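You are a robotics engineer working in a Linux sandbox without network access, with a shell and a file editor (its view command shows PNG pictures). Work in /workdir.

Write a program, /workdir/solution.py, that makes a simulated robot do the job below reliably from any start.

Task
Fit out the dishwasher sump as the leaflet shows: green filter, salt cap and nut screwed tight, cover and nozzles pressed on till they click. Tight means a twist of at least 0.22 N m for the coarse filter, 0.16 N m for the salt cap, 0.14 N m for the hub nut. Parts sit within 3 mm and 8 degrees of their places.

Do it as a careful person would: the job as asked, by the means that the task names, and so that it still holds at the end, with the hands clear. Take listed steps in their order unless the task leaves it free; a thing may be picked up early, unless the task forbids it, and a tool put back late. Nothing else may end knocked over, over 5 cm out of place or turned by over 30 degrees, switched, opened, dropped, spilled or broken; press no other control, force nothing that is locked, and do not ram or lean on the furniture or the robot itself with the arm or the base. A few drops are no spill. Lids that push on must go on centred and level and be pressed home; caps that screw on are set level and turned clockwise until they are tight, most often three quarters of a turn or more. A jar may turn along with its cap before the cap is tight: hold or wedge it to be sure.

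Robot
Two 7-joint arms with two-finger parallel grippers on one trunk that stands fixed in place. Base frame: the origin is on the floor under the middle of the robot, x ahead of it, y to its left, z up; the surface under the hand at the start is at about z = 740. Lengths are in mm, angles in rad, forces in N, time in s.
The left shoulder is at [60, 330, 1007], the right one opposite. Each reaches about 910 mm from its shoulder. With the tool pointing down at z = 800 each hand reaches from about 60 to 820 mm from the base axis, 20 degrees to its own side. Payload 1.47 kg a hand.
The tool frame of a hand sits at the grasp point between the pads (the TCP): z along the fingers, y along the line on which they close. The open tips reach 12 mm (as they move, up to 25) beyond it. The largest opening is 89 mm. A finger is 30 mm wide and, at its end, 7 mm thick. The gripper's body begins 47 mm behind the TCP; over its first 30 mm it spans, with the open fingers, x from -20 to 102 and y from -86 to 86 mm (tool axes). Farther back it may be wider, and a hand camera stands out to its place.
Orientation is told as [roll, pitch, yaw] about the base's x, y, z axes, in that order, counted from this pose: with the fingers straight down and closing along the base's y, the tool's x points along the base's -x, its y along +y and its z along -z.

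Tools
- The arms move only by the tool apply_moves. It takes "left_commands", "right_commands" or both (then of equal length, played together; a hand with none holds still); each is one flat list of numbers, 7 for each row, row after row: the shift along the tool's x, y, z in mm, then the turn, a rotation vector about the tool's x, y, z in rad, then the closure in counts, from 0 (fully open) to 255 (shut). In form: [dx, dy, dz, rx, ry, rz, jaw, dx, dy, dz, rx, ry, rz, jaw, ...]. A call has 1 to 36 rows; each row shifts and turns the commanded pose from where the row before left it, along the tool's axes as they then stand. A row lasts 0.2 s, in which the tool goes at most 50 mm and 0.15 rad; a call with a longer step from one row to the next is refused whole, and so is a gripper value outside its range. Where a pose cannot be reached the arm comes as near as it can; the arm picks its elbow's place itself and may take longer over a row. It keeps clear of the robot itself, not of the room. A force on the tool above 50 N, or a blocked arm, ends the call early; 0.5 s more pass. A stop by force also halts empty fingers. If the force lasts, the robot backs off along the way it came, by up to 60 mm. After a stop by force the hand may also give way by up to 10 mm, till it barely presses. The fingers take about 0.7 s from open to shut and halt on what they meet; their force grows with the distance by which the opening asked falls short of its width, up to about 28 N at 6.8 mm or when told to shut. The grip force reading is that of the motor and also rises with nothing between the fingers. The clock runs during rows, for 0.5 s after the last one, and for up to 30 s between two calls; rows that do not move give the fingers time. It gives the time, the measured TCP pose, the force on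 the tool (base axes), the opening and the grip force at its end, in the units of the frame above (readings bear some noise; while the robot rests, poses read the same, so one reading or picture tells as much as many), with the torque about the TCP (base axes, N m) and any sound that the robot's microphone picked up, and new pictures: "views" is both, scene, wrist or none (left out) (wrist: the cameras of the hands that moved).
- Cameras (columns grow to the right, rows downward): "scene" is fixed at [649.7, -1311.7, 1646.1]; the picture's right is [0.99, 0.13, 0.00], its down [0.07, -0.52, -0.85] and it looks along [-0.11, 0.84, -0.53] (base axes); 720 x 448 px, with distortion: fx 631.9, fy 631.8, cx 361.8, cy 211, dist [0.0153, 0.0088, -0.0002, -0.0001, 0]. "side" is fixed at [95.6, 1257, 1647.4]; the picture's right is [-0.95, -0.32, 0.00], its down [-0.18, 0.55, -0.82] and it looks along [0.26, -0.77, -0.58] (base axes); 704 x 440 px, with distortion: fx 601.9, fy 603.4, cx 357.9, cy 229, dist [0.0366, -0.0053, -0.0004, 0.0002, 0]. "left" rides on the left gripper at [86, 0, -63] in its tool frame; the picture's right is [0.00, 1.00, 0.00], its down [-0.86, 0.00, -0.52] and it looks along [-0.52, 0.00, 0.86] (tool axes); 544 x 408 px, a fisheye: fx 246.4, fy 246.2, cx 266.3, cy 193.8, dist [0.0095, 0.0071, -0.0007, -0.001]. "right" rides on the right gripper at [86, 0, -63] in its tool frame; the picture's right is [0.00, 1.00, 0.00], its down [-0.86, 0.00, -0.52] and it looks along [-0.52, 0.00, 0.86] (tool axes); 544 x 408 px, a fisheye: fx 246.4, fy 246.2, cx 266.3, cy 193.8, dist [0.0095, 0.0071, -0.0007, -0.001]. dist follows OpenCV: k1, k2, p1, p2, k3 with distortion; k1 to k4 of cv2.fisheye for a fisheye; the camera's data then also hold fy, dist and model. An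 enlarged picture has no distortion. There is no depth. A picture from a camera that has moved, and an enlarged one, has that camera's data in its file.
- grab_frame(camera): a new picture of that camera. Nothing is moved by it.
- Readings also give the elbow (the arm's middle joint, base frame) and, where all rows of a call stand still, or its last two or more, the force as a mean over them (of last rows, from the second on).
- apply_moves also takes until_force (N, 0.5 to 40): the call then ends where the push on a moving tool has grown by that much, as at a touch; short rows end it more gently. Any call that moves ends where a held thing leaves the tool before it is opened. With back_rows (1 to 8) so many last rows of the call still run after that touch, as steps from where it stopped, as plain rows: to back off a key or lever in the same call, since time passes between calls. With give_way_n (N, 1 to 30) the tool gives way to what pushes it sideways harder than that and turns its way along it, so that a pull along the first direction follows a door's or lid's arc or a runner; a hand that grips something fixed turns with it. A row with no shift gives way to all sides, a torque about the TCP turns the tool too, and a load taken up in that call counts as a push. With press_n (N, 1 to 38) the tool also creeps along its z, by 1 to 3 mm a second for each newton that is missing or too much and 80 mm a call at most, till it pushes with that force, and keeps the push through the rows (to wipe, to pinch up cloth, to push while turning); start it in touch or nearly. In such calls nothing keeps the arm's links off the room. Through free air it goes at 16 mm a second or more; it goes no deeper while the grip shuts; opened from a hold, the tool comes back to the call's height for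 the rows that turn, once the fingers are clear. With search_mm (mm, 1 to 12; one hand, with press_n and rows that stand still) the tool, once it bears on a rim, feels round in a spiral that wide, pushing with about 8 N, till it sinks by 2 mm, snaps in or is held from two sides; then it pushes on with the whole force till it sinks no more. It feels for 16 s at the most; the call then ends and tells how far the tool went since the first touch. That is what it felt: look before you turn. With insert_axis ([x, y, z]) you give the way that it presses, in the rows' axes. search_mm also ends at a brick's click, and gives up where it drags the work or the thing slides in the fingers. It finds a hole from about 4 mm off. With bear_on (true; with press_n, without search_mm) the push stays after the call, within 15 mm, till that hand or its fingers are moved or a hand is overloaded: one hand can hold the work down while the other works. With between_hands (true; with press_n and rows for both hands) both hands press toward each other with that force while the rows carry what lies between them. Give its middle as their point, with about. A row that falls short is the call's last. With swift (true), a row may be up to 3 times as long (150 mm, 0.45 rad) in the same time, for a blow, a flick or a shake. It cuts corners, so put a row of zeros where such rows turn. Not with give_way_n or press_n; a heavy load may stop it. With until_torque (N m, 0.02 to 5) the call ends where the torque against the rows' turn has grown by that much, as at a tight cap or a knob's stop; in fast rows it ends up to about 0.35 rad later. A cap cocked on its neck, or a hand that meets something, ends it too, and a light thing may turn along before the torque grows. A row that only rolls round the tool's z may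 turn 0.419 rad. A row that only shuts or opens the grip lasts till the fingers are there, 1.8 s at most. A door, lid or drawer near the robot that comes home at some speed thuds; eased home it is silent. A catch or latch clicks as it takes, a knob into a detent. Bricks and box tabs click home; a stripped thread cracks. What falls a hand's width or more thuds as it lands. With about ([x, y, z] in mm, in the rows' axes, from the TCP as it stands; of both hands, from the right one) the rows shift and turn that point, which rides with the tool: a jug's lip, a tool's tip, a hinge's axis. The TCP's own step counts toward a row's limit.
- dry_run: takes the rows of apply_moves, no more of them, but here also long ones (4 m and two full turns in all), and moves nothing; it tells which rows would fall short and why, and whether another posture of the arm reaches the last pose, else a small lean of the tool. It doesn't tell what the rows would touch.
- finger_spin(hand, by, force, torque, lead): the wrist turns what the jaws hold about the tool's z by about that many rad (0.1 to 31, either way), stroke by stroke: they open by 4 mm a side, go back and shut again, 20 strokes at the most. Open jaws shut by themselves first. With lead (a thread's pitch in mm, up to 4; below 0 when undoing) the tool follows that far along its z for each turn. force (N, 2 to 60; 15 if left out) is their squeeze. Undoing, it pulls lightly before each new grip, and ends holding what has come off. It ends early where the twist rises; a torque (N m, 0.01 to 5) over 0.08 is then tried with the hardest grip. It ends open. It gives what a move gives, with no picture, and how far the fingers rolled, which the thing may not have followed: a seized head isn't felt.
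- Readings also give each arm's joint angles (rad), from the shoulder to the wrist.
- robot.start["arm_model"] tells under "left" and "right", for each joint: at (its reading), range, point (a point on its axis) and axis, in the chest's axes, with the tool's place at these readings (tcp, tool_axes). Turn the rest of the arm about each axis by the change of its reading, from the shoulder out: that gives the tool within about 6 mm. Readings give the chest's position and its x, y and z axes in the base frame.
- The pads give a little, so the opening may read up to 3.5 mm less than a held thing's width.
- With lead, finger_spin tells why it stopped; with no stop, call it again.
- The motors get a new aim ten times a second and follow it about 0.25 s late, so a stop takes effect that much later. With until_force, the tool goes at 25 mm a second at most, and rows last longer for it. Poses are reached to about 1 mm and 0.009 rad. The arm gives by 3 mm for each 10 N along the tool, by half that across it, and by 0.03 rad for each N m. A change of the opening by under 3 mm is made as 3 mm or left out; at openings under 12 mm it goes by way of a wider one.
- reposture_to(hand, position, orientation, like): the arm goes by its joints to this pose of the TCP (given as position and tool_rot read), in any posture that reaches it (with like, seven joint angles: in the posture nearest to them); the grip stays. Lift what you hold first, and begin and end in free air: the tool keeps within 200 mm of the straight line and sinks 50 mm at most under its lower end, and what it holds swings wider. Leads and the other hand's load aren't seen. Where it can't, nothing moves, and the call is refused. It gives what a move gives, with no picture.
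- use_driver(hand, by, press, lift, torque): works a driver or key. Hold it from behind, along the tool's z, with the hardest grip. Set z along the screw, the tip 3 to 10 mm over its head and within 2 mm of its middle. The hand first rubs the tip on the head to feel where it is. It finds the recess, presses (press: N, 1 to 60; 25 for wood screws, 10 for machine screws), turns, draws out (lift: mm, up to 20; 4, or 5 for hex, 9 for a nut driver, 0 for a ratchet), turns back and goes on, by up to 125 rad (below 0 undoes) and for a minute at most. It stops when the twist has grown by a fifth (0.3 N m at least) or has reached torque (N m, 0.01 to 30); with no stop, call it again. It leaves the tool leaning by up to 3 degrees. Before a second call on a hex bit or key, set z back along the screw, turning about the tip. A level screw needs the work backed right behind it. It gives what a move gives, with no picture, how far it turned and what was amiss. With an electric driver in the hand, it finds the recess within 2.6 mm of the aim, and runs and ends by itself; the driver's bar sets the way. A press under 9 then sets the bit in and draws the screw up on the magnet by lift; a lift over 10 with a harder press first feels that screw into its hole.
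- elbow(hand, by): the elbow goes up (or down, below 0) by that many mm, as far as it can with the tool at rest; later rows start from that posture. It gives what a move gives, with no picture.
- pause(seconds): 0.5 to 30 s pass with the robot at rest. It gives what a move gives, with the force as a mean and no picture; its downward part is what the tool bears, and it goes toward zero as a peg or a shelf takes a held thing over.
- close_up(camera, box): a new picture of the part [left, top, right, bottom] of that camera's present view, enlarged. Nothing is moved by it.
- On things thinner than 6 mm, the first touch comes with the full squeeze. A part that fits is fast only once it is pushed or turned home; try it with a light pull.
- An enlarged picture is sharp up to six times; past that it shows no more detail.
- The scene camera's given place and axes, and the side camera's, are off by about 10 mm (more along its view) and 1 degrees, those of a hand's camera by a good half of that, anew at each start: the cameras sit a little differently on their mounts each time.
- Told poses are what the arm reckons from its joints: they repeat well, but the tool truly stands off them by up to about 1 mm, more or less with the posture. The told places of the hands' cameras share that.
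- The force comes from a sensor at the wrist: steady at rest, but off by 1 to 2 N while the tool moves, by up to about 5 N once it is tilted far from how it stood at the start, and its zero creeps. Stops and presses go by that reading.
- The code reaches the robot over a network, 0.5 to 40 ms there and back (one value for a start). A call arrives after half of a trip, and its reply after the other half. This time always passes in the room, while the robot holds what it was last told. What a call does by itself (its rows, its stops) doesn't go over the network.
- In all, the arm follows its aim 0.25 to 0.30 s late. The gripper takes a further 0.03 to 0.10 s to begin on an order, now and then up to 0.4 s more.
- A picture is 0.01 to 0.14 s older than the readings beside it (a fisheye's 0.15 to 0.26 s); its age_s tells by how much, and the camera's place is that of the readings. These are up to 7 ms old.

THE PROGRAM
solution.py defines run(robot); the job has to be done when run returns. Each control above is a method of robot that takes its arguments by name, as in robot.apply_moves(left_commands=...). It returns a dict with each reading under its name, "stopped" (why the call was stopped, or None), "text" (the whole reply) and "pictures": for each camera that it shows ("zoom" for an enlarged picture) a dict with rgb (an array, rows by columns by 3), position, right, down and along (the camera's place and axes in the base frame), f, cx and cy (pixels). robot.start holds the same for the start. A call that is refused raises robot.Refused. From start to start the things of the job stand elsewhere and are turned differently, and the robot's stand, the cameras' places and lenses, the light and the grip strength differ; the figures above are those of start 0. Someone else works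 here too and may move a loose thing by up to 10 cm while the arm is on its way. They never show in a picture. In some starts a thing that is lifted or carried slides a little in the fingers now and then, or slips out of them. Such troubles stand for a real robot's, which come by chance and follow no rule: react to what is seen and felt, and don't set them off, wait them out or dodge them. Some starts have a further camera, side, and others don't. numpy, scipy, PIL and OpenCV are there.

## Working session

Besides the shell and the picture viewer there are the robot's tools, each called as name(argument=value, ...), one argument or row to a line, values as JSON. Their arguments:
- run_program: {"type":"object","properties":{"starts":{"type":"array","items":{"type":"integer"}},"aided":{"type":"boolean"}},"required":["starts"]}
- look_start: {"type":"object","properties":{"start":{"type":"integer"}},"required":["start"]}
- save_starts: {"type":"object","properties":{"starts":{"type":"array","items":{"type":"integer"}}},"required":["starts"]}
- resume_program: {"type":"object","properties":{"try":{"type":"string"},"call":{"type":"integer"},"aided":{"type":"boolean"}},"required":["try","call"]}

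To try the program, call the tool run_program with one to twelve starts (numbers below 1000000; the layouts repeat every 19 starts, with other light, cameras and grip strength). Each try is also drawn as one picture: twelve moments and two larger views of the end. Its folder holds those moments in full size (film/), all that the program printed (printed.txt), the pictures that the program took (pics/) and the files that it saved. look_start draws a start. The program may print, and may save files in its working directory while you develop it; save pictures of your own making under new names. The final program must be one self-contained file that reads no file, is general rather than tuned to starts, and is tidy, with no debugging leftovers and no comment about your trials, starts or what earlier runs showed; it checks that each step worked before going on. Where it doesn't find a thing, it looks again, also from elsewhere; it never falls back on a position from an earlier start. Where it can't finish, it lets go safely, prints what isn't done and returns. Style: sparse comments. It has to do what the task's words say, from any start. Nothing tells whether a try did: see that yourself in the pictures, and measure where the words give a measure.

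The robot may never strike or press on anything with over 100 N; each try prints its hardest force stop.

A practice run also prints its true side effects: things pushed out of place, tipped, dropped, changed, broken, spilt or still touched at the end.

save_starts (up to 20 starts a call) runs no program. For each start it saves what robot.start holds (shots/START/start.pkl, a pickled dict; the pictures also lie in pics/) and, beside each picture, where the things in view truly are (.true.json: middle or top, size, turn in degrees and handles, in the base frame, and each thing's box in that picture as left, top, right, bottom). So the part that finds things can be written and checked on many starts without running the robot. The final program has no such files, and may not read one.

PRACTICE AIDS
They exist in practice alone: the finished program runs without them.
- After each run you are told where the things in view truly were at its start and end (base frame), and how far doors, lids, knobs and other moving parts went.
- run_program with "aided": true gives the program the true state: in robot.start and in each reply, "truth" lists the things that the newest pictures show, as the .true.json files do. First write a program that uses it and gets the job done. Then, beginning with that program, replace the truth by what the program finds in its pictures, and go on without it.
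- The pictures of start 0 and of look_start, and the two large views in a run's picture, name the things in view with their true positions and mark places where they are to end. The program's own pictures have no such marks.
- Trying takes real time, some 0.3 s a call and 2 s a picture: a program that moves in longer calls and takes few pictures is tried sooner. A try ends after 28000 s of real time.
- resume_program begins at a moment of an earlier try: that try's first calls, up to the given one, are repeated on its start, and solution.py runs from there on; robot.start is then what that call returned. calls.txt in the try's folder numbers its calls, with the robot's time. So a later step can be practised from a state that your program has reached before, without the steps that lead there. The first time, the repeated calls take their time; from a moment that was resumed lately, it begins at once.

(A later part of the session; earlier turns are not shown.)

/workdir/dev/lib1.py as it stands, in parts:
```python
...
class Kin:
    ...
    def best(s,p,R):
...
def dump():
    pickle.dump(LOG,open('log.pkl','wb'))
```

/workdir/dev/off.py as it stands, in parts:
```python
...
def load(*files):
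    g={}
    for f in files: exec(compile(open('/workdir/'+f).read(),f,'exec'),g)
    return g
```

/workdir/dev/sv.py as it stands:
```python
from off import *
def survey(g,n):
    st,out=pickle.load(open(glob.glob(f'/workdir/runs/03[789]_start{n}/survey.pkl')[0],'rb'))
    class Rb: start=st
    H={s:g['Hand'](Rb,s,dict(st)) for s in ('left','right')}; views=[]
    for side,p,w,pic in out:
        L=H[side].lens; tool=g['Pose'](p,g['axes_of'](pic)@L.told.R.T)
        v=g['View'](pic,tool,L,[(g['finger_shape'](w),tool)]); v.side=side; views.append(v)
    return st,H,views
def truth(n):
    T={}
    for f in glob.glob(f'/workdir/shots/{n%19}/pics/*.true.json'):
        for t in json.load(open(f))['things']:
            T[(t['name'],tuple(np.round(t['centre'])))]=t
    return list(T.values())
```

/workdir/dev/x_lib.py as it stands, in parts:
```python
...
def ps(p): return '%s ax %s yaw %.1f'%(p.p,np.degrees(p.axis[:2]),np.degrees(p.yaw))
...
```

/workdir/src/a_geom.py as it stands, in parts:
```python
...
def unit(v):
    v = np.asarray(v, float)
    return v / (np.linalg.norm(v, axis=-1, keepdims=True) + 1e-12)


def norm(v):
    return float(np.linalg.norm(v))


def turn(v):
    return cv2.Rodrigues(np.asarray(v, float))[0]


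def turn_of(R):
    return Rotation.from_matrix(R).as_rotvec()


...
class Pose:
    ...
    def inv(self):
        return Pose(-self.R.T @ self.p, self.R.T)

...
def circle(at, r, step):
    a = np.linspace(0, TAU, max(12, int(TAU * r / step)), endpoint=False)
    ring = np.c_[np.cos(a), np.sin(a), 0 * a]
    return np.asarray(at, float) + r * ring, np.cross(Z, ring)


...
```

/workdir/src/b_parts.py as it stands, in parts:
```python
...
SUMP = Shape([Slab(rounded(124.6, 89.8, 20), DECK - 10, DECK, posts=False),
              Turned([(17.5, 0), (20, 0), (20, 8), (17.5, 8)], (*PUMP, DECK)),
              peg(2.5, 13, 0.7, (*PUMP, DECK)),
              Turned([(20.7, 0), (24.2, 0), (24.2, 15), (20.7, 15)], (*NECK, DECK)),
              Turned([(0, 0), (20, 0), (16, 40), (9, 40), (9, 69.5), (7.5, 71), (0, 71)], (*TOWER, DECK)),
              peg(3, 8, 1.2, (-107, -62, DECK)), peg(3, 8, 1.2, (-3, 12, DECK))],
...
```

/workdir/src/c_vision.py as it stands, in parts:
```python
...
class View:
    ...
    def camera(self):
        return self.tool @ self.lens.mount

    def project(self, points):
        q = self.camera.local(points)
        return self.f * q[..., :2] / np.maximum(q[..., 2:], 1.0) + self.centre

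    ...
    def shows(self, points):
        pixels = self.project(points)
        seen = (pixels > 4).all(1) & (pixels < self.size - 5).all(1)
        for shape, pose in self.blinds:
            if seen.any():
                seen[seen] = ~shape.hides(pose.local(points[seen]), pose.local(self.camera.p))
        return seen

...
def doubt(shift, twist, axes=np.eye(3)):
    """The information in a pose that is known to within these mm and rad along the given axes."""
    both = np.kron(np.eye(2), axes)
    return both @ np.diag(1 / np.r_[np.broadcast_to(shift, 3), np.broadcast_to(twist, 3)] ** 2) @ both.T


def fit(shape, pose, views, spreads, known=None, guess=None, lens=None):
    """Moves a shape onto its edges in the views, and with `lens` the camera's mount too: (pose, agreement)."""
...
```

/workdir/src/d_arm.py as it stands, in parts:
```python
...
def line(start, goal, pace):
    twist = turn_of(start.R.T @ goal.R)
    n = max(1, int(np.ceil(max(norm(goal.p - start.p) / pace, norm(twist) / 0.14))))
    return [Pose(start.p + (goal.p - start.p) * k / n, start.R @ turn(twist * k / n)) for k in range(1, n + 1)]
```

View /tmp/a.png

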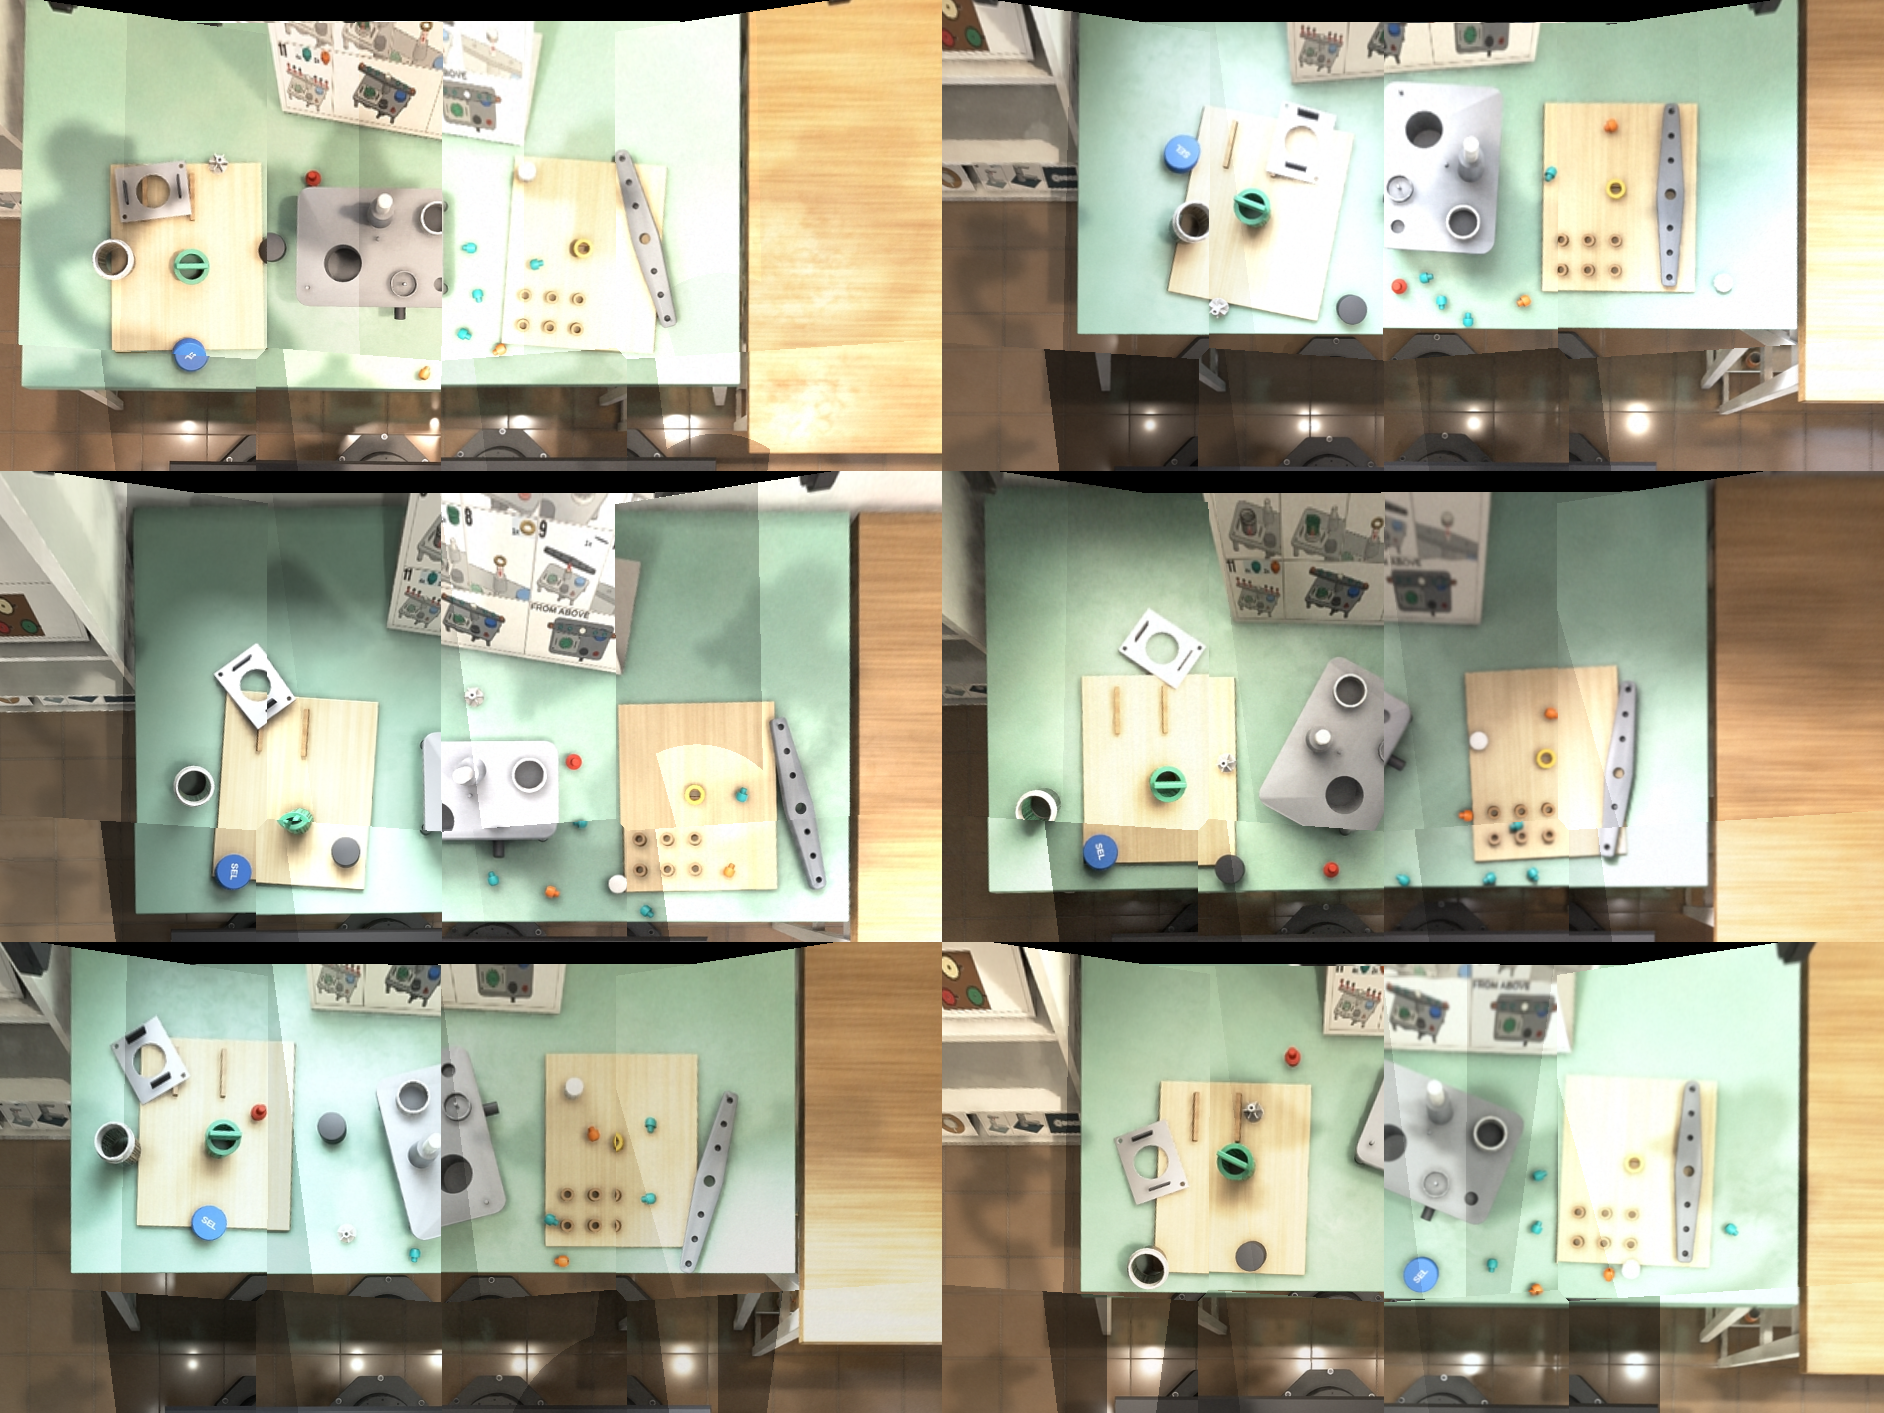

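```bash
cd /workdir; cat > /tmp/t.py <<'E'
from sv import *
g=load('src/a_geom.py','src/b_parts.py','src/c_vision.py','src/d_arm.py','dev/x_lib.py'); globals().update(g)
import collections
tl=collections.defaultdict(list)
for n in range(19):
    for t in truth(n): tl[t['name']].append(round(t.get('tilt',0)))
for k,v in tl.items(): print(k,v[:19])
print(truth(0)[0])
cal={}
for n in range(19,38):
    st,H,V=survey(g,n); T=[t for t in truth(n) if 'sump' in t['name']][0]
    R=turn(np.radians(T['yaw'])*Z); sump=Pose(np.array([*T['centre'][:2],740])+R@[0,12.6,0],R)
    t0=time.time(); res=[]
    for side in ('left','right'):
        vs=[v for v in V if v.side==side]
        k=doubt((30,30,1),(.003,.003,.2)) if side=='left' else doubt(.1,.001)
        sump,a=fit(SUMP,sump,vs,(6,5,4,3,3,2,2,1.5,1,1,.7,.7),k,sump,lens=H[side].lens)
        m=H[side].lens.told.inv()@H[side].lens.mount
        res+=[round(a,2),m.p,np.degrees(turn_of(m.R))]
    cal[n]=(sump.p,sump.R,{s:(H[s].lens.mount.p,H[s].lens.mount.R) for s in H})
    print(n,ps(sump),*res,round(time.time()-t0,1))
pickle.dump(cal,open('dev/svcal.pkl','wb'))
E
./py /tmp/t.py
```

```text
dishwasher sump [0, 0, 0, 0, 0, 0, 0, 0, 0, 0, 0, 0, 0, 0, 0, 0, 0, 0, 0]
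pump impeller [0, 0, 18, 0, 19, 0, 24, 0, 0, 0, 0, 0, 0, 0, 0, 0, 0, 0, 0]
check valve [0, 0, 114, 114, 0, 0, 0, 0, 0, 0, 0, 115, 0, 0, 0, 0, 0, 0, 0]
sieve plate [0, 4, 9, 7, 5, 9, 0, 0, 4, 10, 0, 0, 10, 7, 8, 6, 6, 4, 7]
fine filter [0, 0, 0, 11, 0, 0, 9, 0, 0, 16, 12, 0, 0, 10, 16, 10, 12, 0, 14]
bearing ring [0, 0, 0, 0, 0, 0, 0, 0, 0, 0, 0, 0, 0, 0, 0, 0, 0, 0, 0]
spare spray arm [0, 0, 8, 4, 0, 6, 4, 0, 0, 0, 0, 0, 0, 7, 0, 3, 0, 0, 0]
pump cover [12, 0, 0, 0, 0, 0, 0, 15, 12, 0, 0, 13, 0, 0, 0, 0, 0, 0, 0]
coarse filter [0, 0, 0, 0, 0, 0, 0, 0, 0, 0, 0, 0, 0, 0, 0, 0, 0, 0, 0]
salt cap [14, 0, 0, 0, 9, 0, 0, 0, 0, 0, 13, 0, 11, 0, 0, 0, 0, 15, 0]
hub nut [0, 0, 0, 0, 0, 18, 0, 0, 0, 0, 0, 0, 0, 0, 0, 22, 26, 0, 0]
orange nozzle [90, 90, 90, 90, 90, 90, 90, 90, 90, 90, 90, 90, 90, 90, 90, 90, 64, 90, 90]
teal nozzle [90, 90, 90, 90, 90, 90, 90, 90, 90, 90, 90, 90, 90, 90, 90, 90, 90, 90, 90]
{'name': 'dishwasher sump', 'centre': [515.0, 110.0, 805.0], 'size': [246.0, 200.0, 131.0], 'yaw': -90.0, 'tilt': 0, 'foot_top_z': [740.0, 871.0], 'box': [105, 145, 244, 268]}
19 [524.   108.14 739.92] ax [ 0.26 -0.13] yaw -89.8 0.56 [-2.58 -4.15 -6.57] [-0.84  0.54 -0.65] 0.55 [-2.17 -0.61 -1.82] [0.64 0.24 0.08] 0.3
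20 [501.44  16.23 740.13] ax [ 0.07 -0.07] yaw -91.1 0.53 [-7.   -2.18  1.63] [ 0.44 -0.04 -0.26] 0.56 [-6.63  2.21  3.42] [-0.35 -0.12 -0.43] 0.3
21 [513.01  75.52 739.88] ax [ 0.01 -0.04] yaw -94.6 0.56 [ 0.63  1.52 -4.8 ] [-0.22 -0.23  0.23] 0.56 [ 5.45 -4.34 -2.23] [-0.07  0.11 -0.02] 0.3
22 [488.42  79.41 739.94] ax [-0.15  0.09] yaw -89.0 0.42 [-3.05 -0.26 -2.83] [-0.27 -0.11  0.03] 0.5 [ 1.99 -3.51 -4.15] [ 0.44 -0.35 -0.26] 0.3
23 [ 643.91 -106.81  739.8 ] ax [-0.43 -0.04] yaw 176.3 0.22 [ 7.69 11.01 -3.87] [ 0.69 -0.43  0.51] 0.45 [-10.68  -3.86  -2.98] [-0.6   0.46 -0.08] 0.3
24 [409.38 -79.18 740.02] ax [-0.04 -0.01] yaw -89.5 0.63 [-1.36 -3.15 -1.27] [ 0.07 -0.05  0.82] 0.12 [-0.04 12.95  1.8 ] [ 1.1   0.01 -0.32] 0.4
25 [429.29 -10.68 739.99] ax [0.02 0.16] yaw 85.2 0.62 [ 1.32 -0.64 -8.41] [-0.04  0.47  0.74] 0.56 [ 1.35 -6.01 -8.83] [-0.01 -0.47 -0.24] 0.4
26 [591.11  43.83 740.17] ax [-0.13  0.16] yaw 91.1 0.58 [-12.95  -5.28  -0.3 ] [0.73 0.35 0.29] 0.47 [-3.19 -2.07 -7.81] [ 0.62 -0.36 -0.23] 0.4
27 [486.69  66.55 740.16] ax [ 0.13 -0.64] yaw -29.5 0.54 [-7.39 13.25  5.34] [-0.47 -0.27  0.91] 0.11 [-7.56 -1.58  7.64] [0.49 0.85 0.83] 0.3
28 [540.03 151.37 740.03] ax [ 0.11 -0.12] yaw -91.3 0.52 [5.92 1.77 3.41] [-0.46 -0.15  0.36] 0.55 [1.89 2.41 2.76] [0.36 0.28 0.23] 0.3
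29 [477.49   4.17 740.24] ax [-0.39  0.77] yaw -7.1 0.26 [27.33 -2.26 13.3 ] [-0.75 -1.5   0.67] 0.07 [ 1.27  9.85 -9.48] [ 0.73 -0.62 -0.47] 0.4
30 [534.47 -80.33 739.46] ax [-0.04 -0.89] yaw -87.1 0.36 [-10.31   2.78 -23.14] [0.29 1.31 0.58] 0.12 [ -1.45   7.44 -10.04] [ 0.62 -0.34 -0.57] 0.3
31 [514.06   9.63 739.89] ax [-0.    0.46] yaw -90.1 0.6 [ -0.97 -14.    -7.17] [-0.26 -0.86 -0.29] 0.38 [ -4.49 -17.18   8.79] [-1.52  0.6   0.01] 0.4
32 [595.4  -4.6 740. ] ax [ 0.05 -0.14] yaw 14.3 0.57 [-0.91  5.91  3.21] [-0.22 -0.69 -0.21] 0.4 [-13.59  -5.12  11.23] [-0.17  1.1   0.62] 0.4
33 [472.87  62.47 740.32] ax [0.   0.05] yaw -122.7 0.56 [-1.73 -1.88 11.12] [ 0.54  0.1  -0.16] 0.51 [ 8.44 -5.91 -4.08] [-0.2  -0.25 -0.01] 0.3
34 [522.23 107.99 740.1 ] ax [0.1  0.07] yaw -90.0 0.56 [-3.94 -3.96 -3.16] [-0.04 -0.95  0.58] 0.61 [-4.36 -4.99 -8.17] [-0.17  0.32 -0.42] 0.3
35 [611.58 -84.   739.98] ax [-0.11  0.04] yaw -109.6 0.14 [-4.5  -0.03 -1.06] [-1.12  0.4   0.03] 0.16 [-5.23 -4.78 11.95] [-1.47  1.14  0.28] 0.3
36 [570.72 -32.78 740.23] ax [-0.01  0.07] yaw -91.3 0.58 [-2.41  0.14 11.  ] [-0.43  0.01  0.13] 0.46 [-5.25 -5.81  6.04] [ 0.1   0.26 -0.03] 0.3
37 [567.42  -7.78 740.2 ] ax [0.34 0.31] yaw 88.6 0.5 [  0.23 -14.56  -5.43] [ 0.46 -0.54  0.15] 0.13 [ 11.99 -11.44  -8.01] [-2.19 -1.65 -0.75] 0.3
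```

```bash
cd /workdir; cat >> dev/sv.py <<'E'
def calibrated(g,n):
    st,H,V=survey(g,n); p,R,m=pickle.load(open('/workdir/dev/svcal.pkl','rb'))[n]
    for s in H: H[s].lens.mount=g['Pose'](*m[s])
    return st,H,V,g['Pose'](p,R)
E
cat > /tmp/t.py <<'E'
from sv import *
g=load('src/a_geom.py','src/b_parts.py','src/c_vision.py','src/d_arm.py','dev/x_lib.py'); globals().update(g)
cal={}
for n in range(19,38):
    st,H,V=survey(g,n); T=[t for t in truth(n) if 'sump' in t['name']][0]
    R=turn(np.radians(T['yaw'])*Z); sump=Pose(np.array([*T['centre'][:2],740])+R@[0,12.6,0],R); res=[]
    for side in ('left','right'):
        vs=[v for v in V if v.side==side]; L=H[side].lens; best=(0,None)
        for dx in (-7,0,7):
          for dy in (-7,0,7):
            L.mount=L.told+[dx,dy,0]
            s,a=fit(SUMP,sump,vs,(6,4,3,2,2,1.5,1,1,.7,.7),doubt((.7,.7,.2),(.001,.001,.008)),sump,lens=L)
            if a>best[0]: best=(a,L.mount,s)
        L.mount=best[1]; m=L.told.inv()@L.mount
        res+=[round(best[0],2),m.p,np.degrees(turn_of(m.R))]
    cal[n]=(best[2].p,best[2].R,{s:(H[s].lens.mount.p,H[s].lens.mount.R) for s in H})
    print(n,*res)
pickle.dump(cal,open('dev/svcal.pkl','wb'))
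# colour scatter
im=np.full((900,1400,3),255,np.uint8)
col={'dishwasher sump':(0,0,0),'pump impeller':(200,200,0),'check valve':(0,0,255),'spare spray arm':(128,128,128),'pump cover':(80,0,80),'salt cap':(255,0,0),'hub nut':(255,0,255),'orange nozzle':(0,128,255),'teal nozzle':(160,160,0),'coarse filter':(0,160,0),'bearing ring':(0,210,210),'sieve plate':(255,180,180),'mint':(150,255,150),'wood':(60,100,160)}
def put(c,k):
    c=c.astype(float)+8; a,b=np.log(c[1]/c[0]),np.log(c[1]/c[2])
    cv2.circle(im,(int(750+a*450),int(560-b*380)),2,col[k],-1)
for n in range(19,38):
    st,H,V,sump=calibrated(g,n); T=truth(n); pts=[]
    for t in T:
        c=np.array(t['centre']); top=np.array([*c[:2],t['foot_top_z'][1]]); R=turn(np.radians(t['yaw'])*Z); k=t['name']
        if k not in col: continue
        if 'sump' in k: P=[sump([-90,50,60]),sump([-5,-30,60])]
        elif 'nozzle' in k: P=[c]
        elif 'valve' in k: P=[c]
        elif 'ring' in k: P=[top+[12.7,0,0],top+[0,12.7,0]]; pts+=[('wood',c+[45,0,-9]),('wood',c+[0,-45,-9])]
        elif 'arm' in k: P=[c+R@[75,0,8],c+R@[-30,0,8]]
        elif 'plate' in k: P=[c+R@[25,35,-8]]
        elif 'salt' in k: P=[c+[18,0,8]]
        elif 'impeller' in k: P=[c+[0,0,0]]
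        elif 'coarse' in k: P=[top]
        else: P=[top-2*Z]
        pts+=[(k,p) for p in P]
    pts+=[('mint',np.array([sump.p[0]+dx,y,740.])) for dx in (230,) for y in (-450,-350,400,500)]
    for v in V:
        bl=cv2.GaussianBlur(v.rgb,(0,0),.8)
        for k,p in pts:
            d=unit(p-v.camera.p)
            if -d[2]>0.8 and v.shows(p[None])[0]:
                u=v.project(p).round().astype(int); put(bl[u[1],u[0]],k)
for a in np.arange(-1.5,1.5,.25):
    cv2.line(im,(int(750+a*450),0),(int(750+a*450),900),(220,220,220) if a else (0,0,0),1); cv2.line(im,(0,int(560-a*380)),(1400,int(560-a*380)),(220,220,220) if a else (0,0,0),1)
cv2.imwrite('/tmp/a.png',im)
E
./py /tmp/t.py
```

```text
19 0.56 [-1.35 -2.7  -5.22] [-0.91  0.54 -0.64] 0.56 [ 0.31  1.41 -0.48] [0.53 0.17 0.08]
20 0.53 [-5.12 -2.74  1.47] [ 0.44 -0.05 -0.27] 0.57 [-4.47  1.1   3.34] [-0.31 -0.07 -0.37]
21 0.56 [-0.26  2.34 -4.32] [-0.24 -0.23  0.22] 0.57 [ 3.53 -2.78 -1.32] [-0.09  0.12 -0.06]
22 0.42 [-2.58  3.1  -0.97] [-0.29 -0.06  0.08] 0.54 [ 3.25 -0.69 -0.83] [ 0.37 -0.31 -0.21]
23 0.54 [1.83 3.11 4.53] [-0.71  0.73  0.23] 0.5 [-2.69 -0.7  -0.09] [-0.68  0.45  0.01]
24 0.63 [-0.77 -1.67 -0.44] [ 0.05 -0.04  0.84] 0.35 [-15.25   9.33  12.55] [0.52 0.41 0.32]
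25 0.62 [ 1.71 -1.46 -9.1 ] [0.   0.47 0.75] 0.57 [ 2.51 -7.25 -9.48] [ 0.04 -0.45 -0.2 ]
26 0.58 [-8.84 -1.81  1.34] [0.87 0.4  0.39] 0.52 [-1.59 -0.43 -1.62] [1.01 0.18 0.11]
27 0.52 [-2.07  5.91  1.25] [-0.38 -0.46  0.86] 0.48 [-0.35 -0.3   5.16] [ 0.16 -0.52  0.19]
28 0.53 [4.03 1.38 3.24] [-0.43 -0.18  0.32] 0.55 [-1.06  2.54  2.58] [0.39 0.29 0.18]
29 0.35 [ 3.98 -7.22  7.46] [-0.62  0.42 -0.71] 0.3 [ 17.38   1.75 -17.87] [-0.69 -1.76  0.11]
30 0.6 [ 5.08  9.27 -9.74] [-0.2  -0.1  -0.35] 0.51 [ 0.64 -1.19  6.93] [-0.03 -0.48 -0.88]
31 0.59 [-1.   -5.87 -1.28] [-0.54 -0.79 -0.25] 0.65 [ 0.23  1.48 16.47] [-0.39 -0.08 -0.49]
32 0.56 [-0.31  6.76  3.65] [-0.23 -0.68 -0.21] 0.56 [-2.12 -3.69  8.93] [-0.32 -0.4  -0.24]
33 0.55 [-2.58 -0.93 12.1 ] [ 0.51  0.12 -0.15] 0.51 [ 7.1  -5.15 -3.01] [-0.23 -0.24 -0.02]
34 0.56 [-2.64 -0.99 -0.81] [-0.13 -0.91  0.62] 0.62 [-2.23 -2.19 -5.82] [-0.26  0.28 -0.4 ]
35 0.31 [  3.83 -14.87  -5.96] [-1.11  0.74  0.21] 0.43 [ 5.24  3.06 -1.69] [-0.37  0.23 -0.56]
36 0.59 [-0.35  1.25 12.2 ] [-0.47 -0.    0.16] 0.47 [-1.32 -3.98  7.26] [0.17 0.22 0.  ]
37 0.49 [-1.77 -1.98  2.73] [ 0.24 -0.25  0.24] 0.44 [1.37 2.17 4.69] [ 0.56 -0.36 -0.25]
```

View /tmp/a.png

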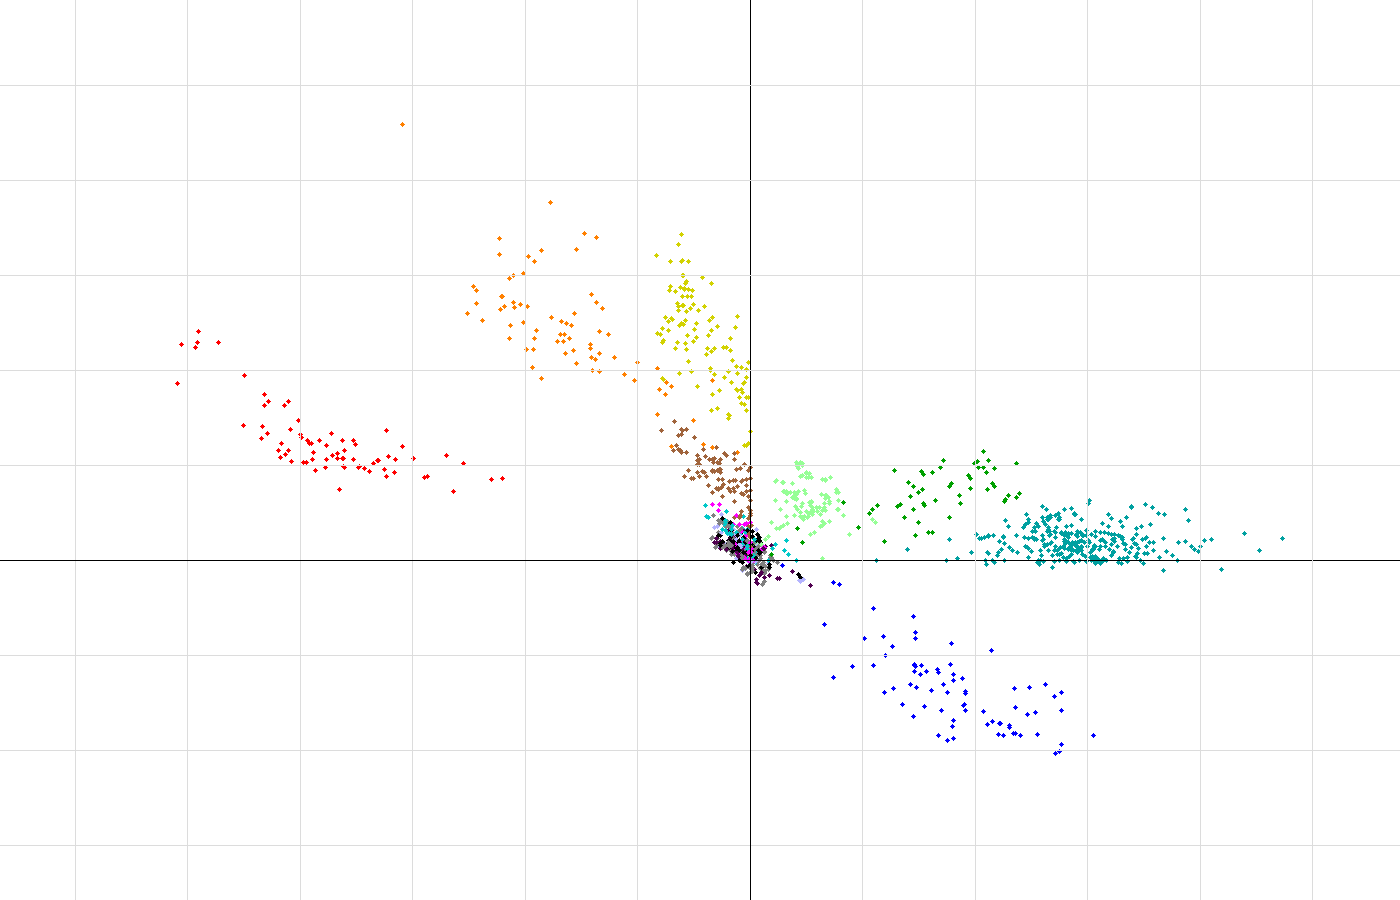

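```bash
cd /workdir; cat > /tmp/t.py <<'E'
from sv import *
g=load('src/a_geom.py','src/b_parts.py','src/c_vision.py','src/d_arm.py','dev/x_lib.py'); globals().update(g)
def ortho(V,c,z,half=200,res=.5):
    xs=c[0]+np.arange(half,-half,-res); ys=c[1]+np.arange(half,-half,-res)
    P=np.dstack([*np.meshgrid(xs,ys,indexing='ij'),np.full((len(xs),len(ys)),z)]); acc=0; W=1e-9
    for v in V:
        u=v.project(P).astype(np.float32); im=cv2.remap(v.rgb,u,None,cv2.INTER_CUBIC).astype(float)
        ok=(u>1).all(2)&(u<542).all(2); d=P-v.camera.p
        w=(ok*(-d[...,2]/np.linalg.norm(d,axis=2))**10)[...,None]; acc=acc+w*im; W=W+w
    im=(acc/W).clip(0,255).astype(np.uint8)[:,:,::-1].copy()
    for k in range(0,2*half,50):
        p=int(k/res); cv2.line(im,(p,0),(p,8),(0,0,255),1); cv2.line(im,(0,p),(8,p),(0,0,255),1)
    return im
out=[]
for n in (20,28):
    st,H,V,sump=calibrated(g,n); T={t['name']:np.array(t['centre']) for t in truth(n)}
    out.append(np.hstack([ortho([v for v in V if v.side=='left'],T['coarse filter'],748.),ortho([v for v in V if v.side=='right'],T['bearing ring'],748.)]))
cv2.imwrite('/tmp/a.png',np.vstack(out))
E
./py /tmp/t.py
```

```text
(no output)
```

View /tmp/a.png

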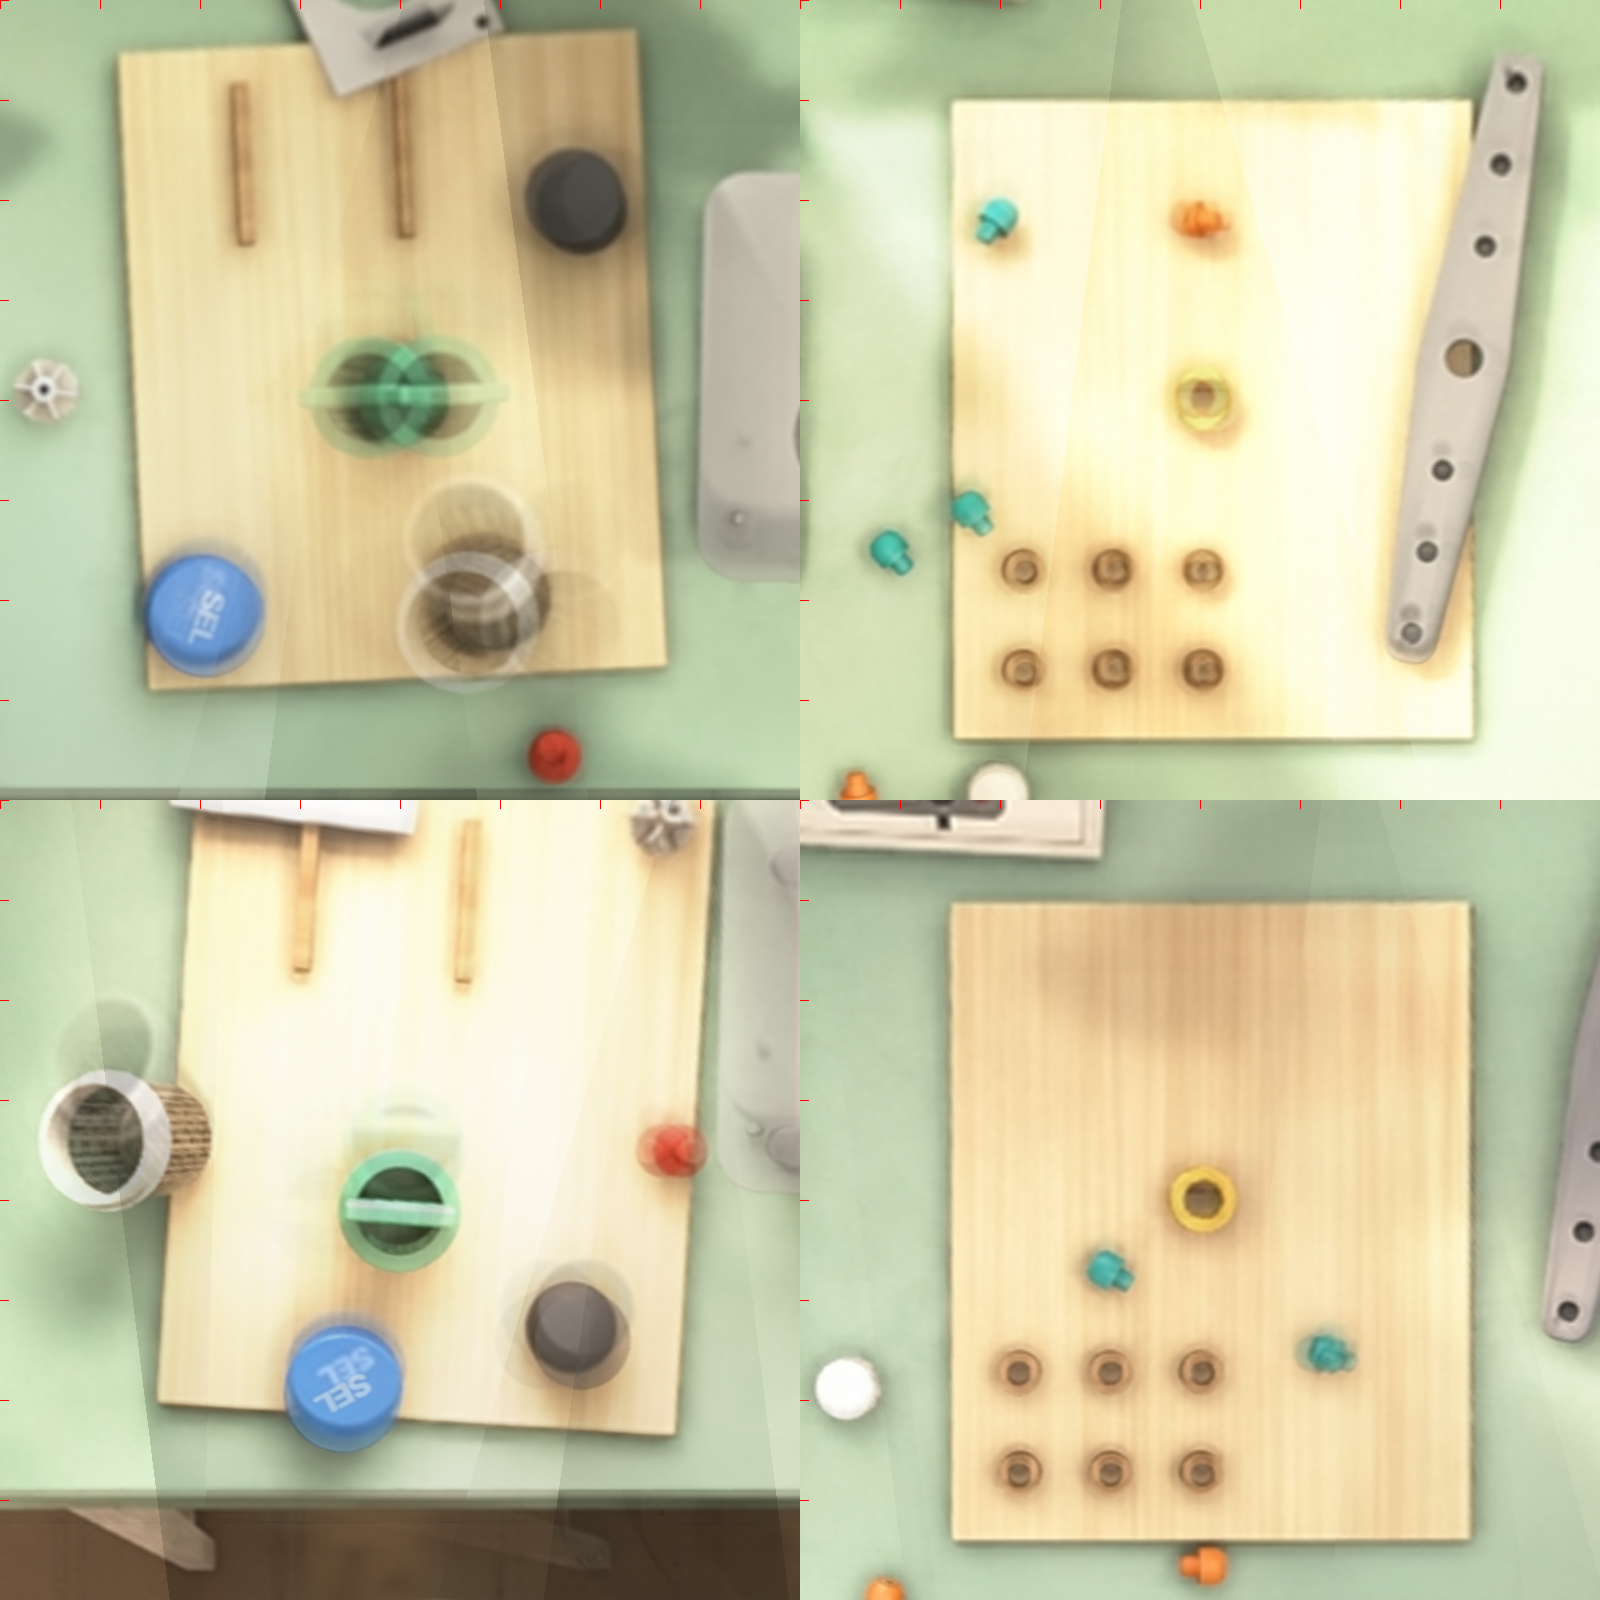

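```bash
cd /workdir; cat > /tmp/t.py <<'E'
from sv import *
g=load('src/a_geom.py','src/b_parts.py','src/c_vision.py','src/d_arm.py','dev/x_lib.py'); globals().update(g)
st=pickle.load(open('shots/0/start.pkl','rb')); out=[]
R=turn(np.radians(-9)*Z); P0=np.array([732,65,740.])
pts=[P0+R@[d,w,h] for w in (-208,208) for d,h in ((0,0),(196,0),(196,266),(130,266))]
for cam in ('scene','side'):
    pic=st['pictures'][cam]; im=cv2.resize(pic['rgb'][:,:,::-1],None,fx=3,fy=3,interpolation=cv2.INTER_CUBIC); U=[]
    for P in pts:
        d=P-pic['position']; u=pic['f']*np.array([d@pic['right'],d@pic['down']])/(d@pic['along'])+[pic['cx'],pic['cy']]; U.append(u*3+1)
        cv2.circle(im,tuple((u*3+1).astype(int).tolist()),4,(0,0,255),-1)
    c=np.mean(U,0).astype(int); out.append(im[max(0,c[1]-350):max(0,c[1]-350)+700,c[0]-300:c[0]+300])
cv2.imwrite('/tmp/a.png',np.hstack(out))
E
./py /tmp/t.py
```

```text
(no output)
```

View /tmp/a.png

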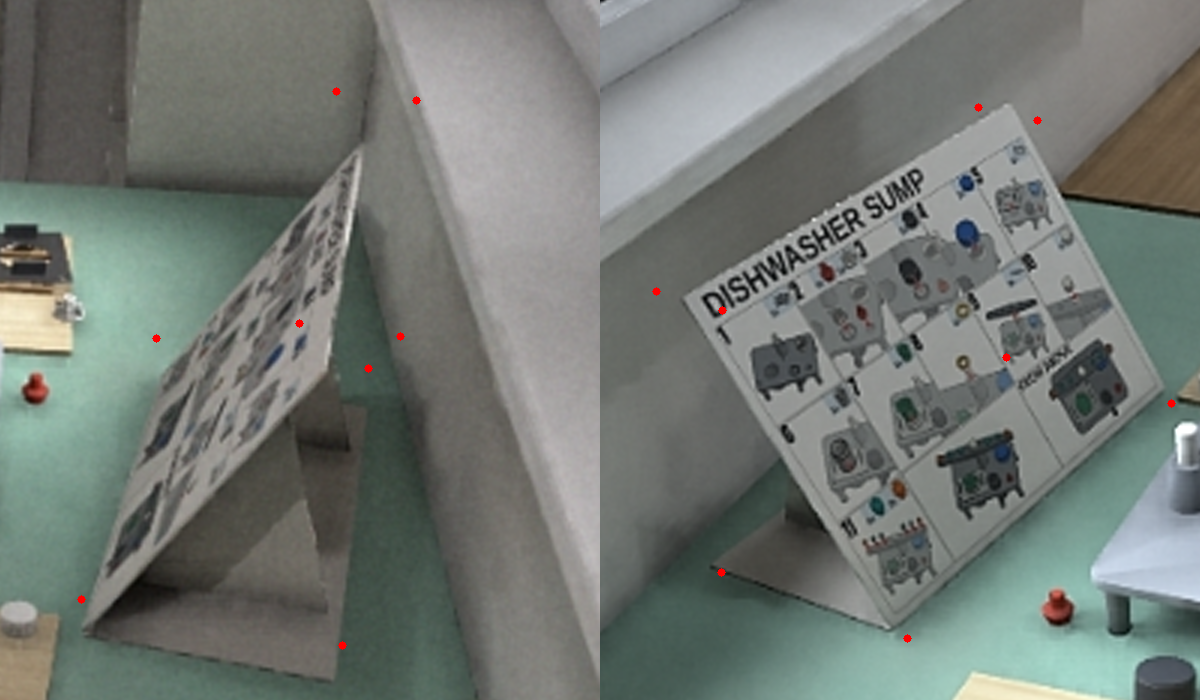

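```bash
cd /workdir; for d in runs/03[789]_start*; do echo $d $(stat -c %y $d/survey.pkl | cut -c12-19) $(stat -c %y $d/film.png | cut -c12-19); done; ls runs/039_start37; head -5 runs/039_start37/calls.txt | cut -c1-300; du -sh runs; df -h . | tail -1
```

```text
runs/037_start19 16:01:10 00:00:00
runs/037_start20 16:01:09 00:00:00
runs/037_start21 16:01:08 00:00:00
runs/037_start22 16:01:24 00:00:00
runs/037_start23 16:01:10 00:00:00
runs/037_start24 16:01:23 00:00:00
runs/038_start25 16:02:12 00:00:00
runs/038_start26 16:02:12 00:00:00
runs/038_start27 16:02:14 00:00:00
runs/038_start28 16:02:30 00:00:00
runs/038_start29 16:02:46 00:00:00
runs/038_start30 16:02:34 00:00:00
runs/038_start31 16:02:14 00:00:00
runs/038_start32 16:02:32 00:00:00
runs/038_start33 16:02:46 00:00:00
runs/038_start34 16:02:45 00:00:00
runs/038_start35 16:02:30 00:00:00
runs/038_start36 16:02:47 00:00:00
runs/039_start37 16:03:27 00:00:00
calls.txt
film
film.png
pics
printed.txt
solution.py
survey.pkl
1 6.5 s reposture_to
2 7.7 s pause
3 7.7 s close_up
4 7.8 s close_up
5 14.1 s reposture_to
1.1G	runs
/dev/vda        252G  2.6G   79G   4% /
```

```bash
cd /workdir; ./py - <<'E'
import pickle, numpy as np
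np.set_printoptions(precision=1,suppress=True,linewidth=200)
st=pickle.load(open('shots/0/start.pkl','rb')); m=st['arm_model']['right']
P=np.array(m['point']); A=np.array(m['axis']); T=np.array(m['tcp']); print(P,A,T,m['at'],sep='\n')
print([np.linalg.norm(P[i+1]-P[i]).round(1) for i in range(6)],np.linalg.norm(T-P[6]))
print([k for k in st])
E
grep -h "heard" runs/034_start0/printed.txt | head -3; sed -n 1,12p runs/034_start0/printed.txt | cut -c1-250; ls runs/016_start0 runs/013_start0 | head -80 | tr '\n' ' '
```

```text
[[  60.  -330.     0. ]
 [  60.  -330.     0. ]
 [  13.8 -365.5  287.2]
 [  53.8 -333.1  297.6]
 [ 326.8 -112.3  293.2]
 [ 326.8 -112.3  293.2]
 [ 386.1  -64.7  196.2]]
[[ 0.   0.   1. ]
 [-0.6  0.8  0. ]
 [-0.2 -0.1  1. ]
 [-0.6  0.8 -0. ]
 [ 0.8  0.6 -0.2]
 [-0.6  0.8 -0. ]
 [ 0.  -0.  -1. ]]
[386.2 -64.8  46.4]
[0.65467, -0.20001, 0.02583, 2.00591, 0.00419, 1.3357, -2.46179]
[np.float64(0.0), np.float64(293.1), np.float64(52.5), np.float64(351.1), np.float64(0.0), np.float64(123.3)] 149.80006675565934
['stopped', 'text', 'time', 'left_position', 'left_tool_rot', 'left_ft_force', 'left_torque', 'left_gripper_width', 'left_grip_force', 'left_joint angles', 'left_elbow', 'right_position', 'right_tool_rot', 'right_ft_force', 'right_torque', 'right_gripper_width', 'right_grip_force', 'right_joint angles', 'right_elbow', 'chest position', 'chest axes', 'pictures', 'arm_model']
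      ** t 650.4 heard: snap
[[-0.  1.  0.]
 [ 1.  0.  0.]
 [ 0.  0. -1.]]
   hold t 632.5 p [575.5 184.7 870.1] F [ 0.1  0.2 -0.1] T [-0.04  0.01  0.  ] w 36.7 | 
[ 0.78 -0.59  0.  ] 0.935294523200183
[ 0.38  0.03 15.23] [-0.8 -0.6  0. ] [0.01 0.02 0.05]
[-0.52  0.13 14.13] [-0.8 -0.6  0.1] [0.01 0.04 0.06]
[ 0.68  0.43 12.93] [-0.8 -0.7  0.1] [0.01 0.04 0.06]
[ 0.38 -0.87 11.13] [-0.9 -0.7  0.1] [0.01 0.03 0.05]
[0.08 0.33 9.83] [-0.8 -0.5  0. ] [0.   0.03 0.03]
[0.18 0.03 8.23] [-1.  -0.6  0.4] [0.01 0.03 0.04]
[-0.22  0.23  7.33] [-0.1 -0.2  1.2] [ 0.03 -0.03  0.03]
runs/013_start0: cal_right.pkl calls.txt film film.png o_001_sump.png o_002_bearing_ring.png o_003_bearing_ring_held.png o_004_bearing_ring_held.png o_005_bearing_ring_seated.png o_006_spray_arm.png o_007_spray_arm_held.png o_008_spray_arm_held.png o_009_spray_arm_seated.png o_010_hub_nut.png o_011_hub_nut_held.png o_012_hub_nut_held.png o_013_hub_nut_seated.png pics printed.txt solution.py  runs/016_start0: calls.txt film film.png printed.txt solution.py 
```

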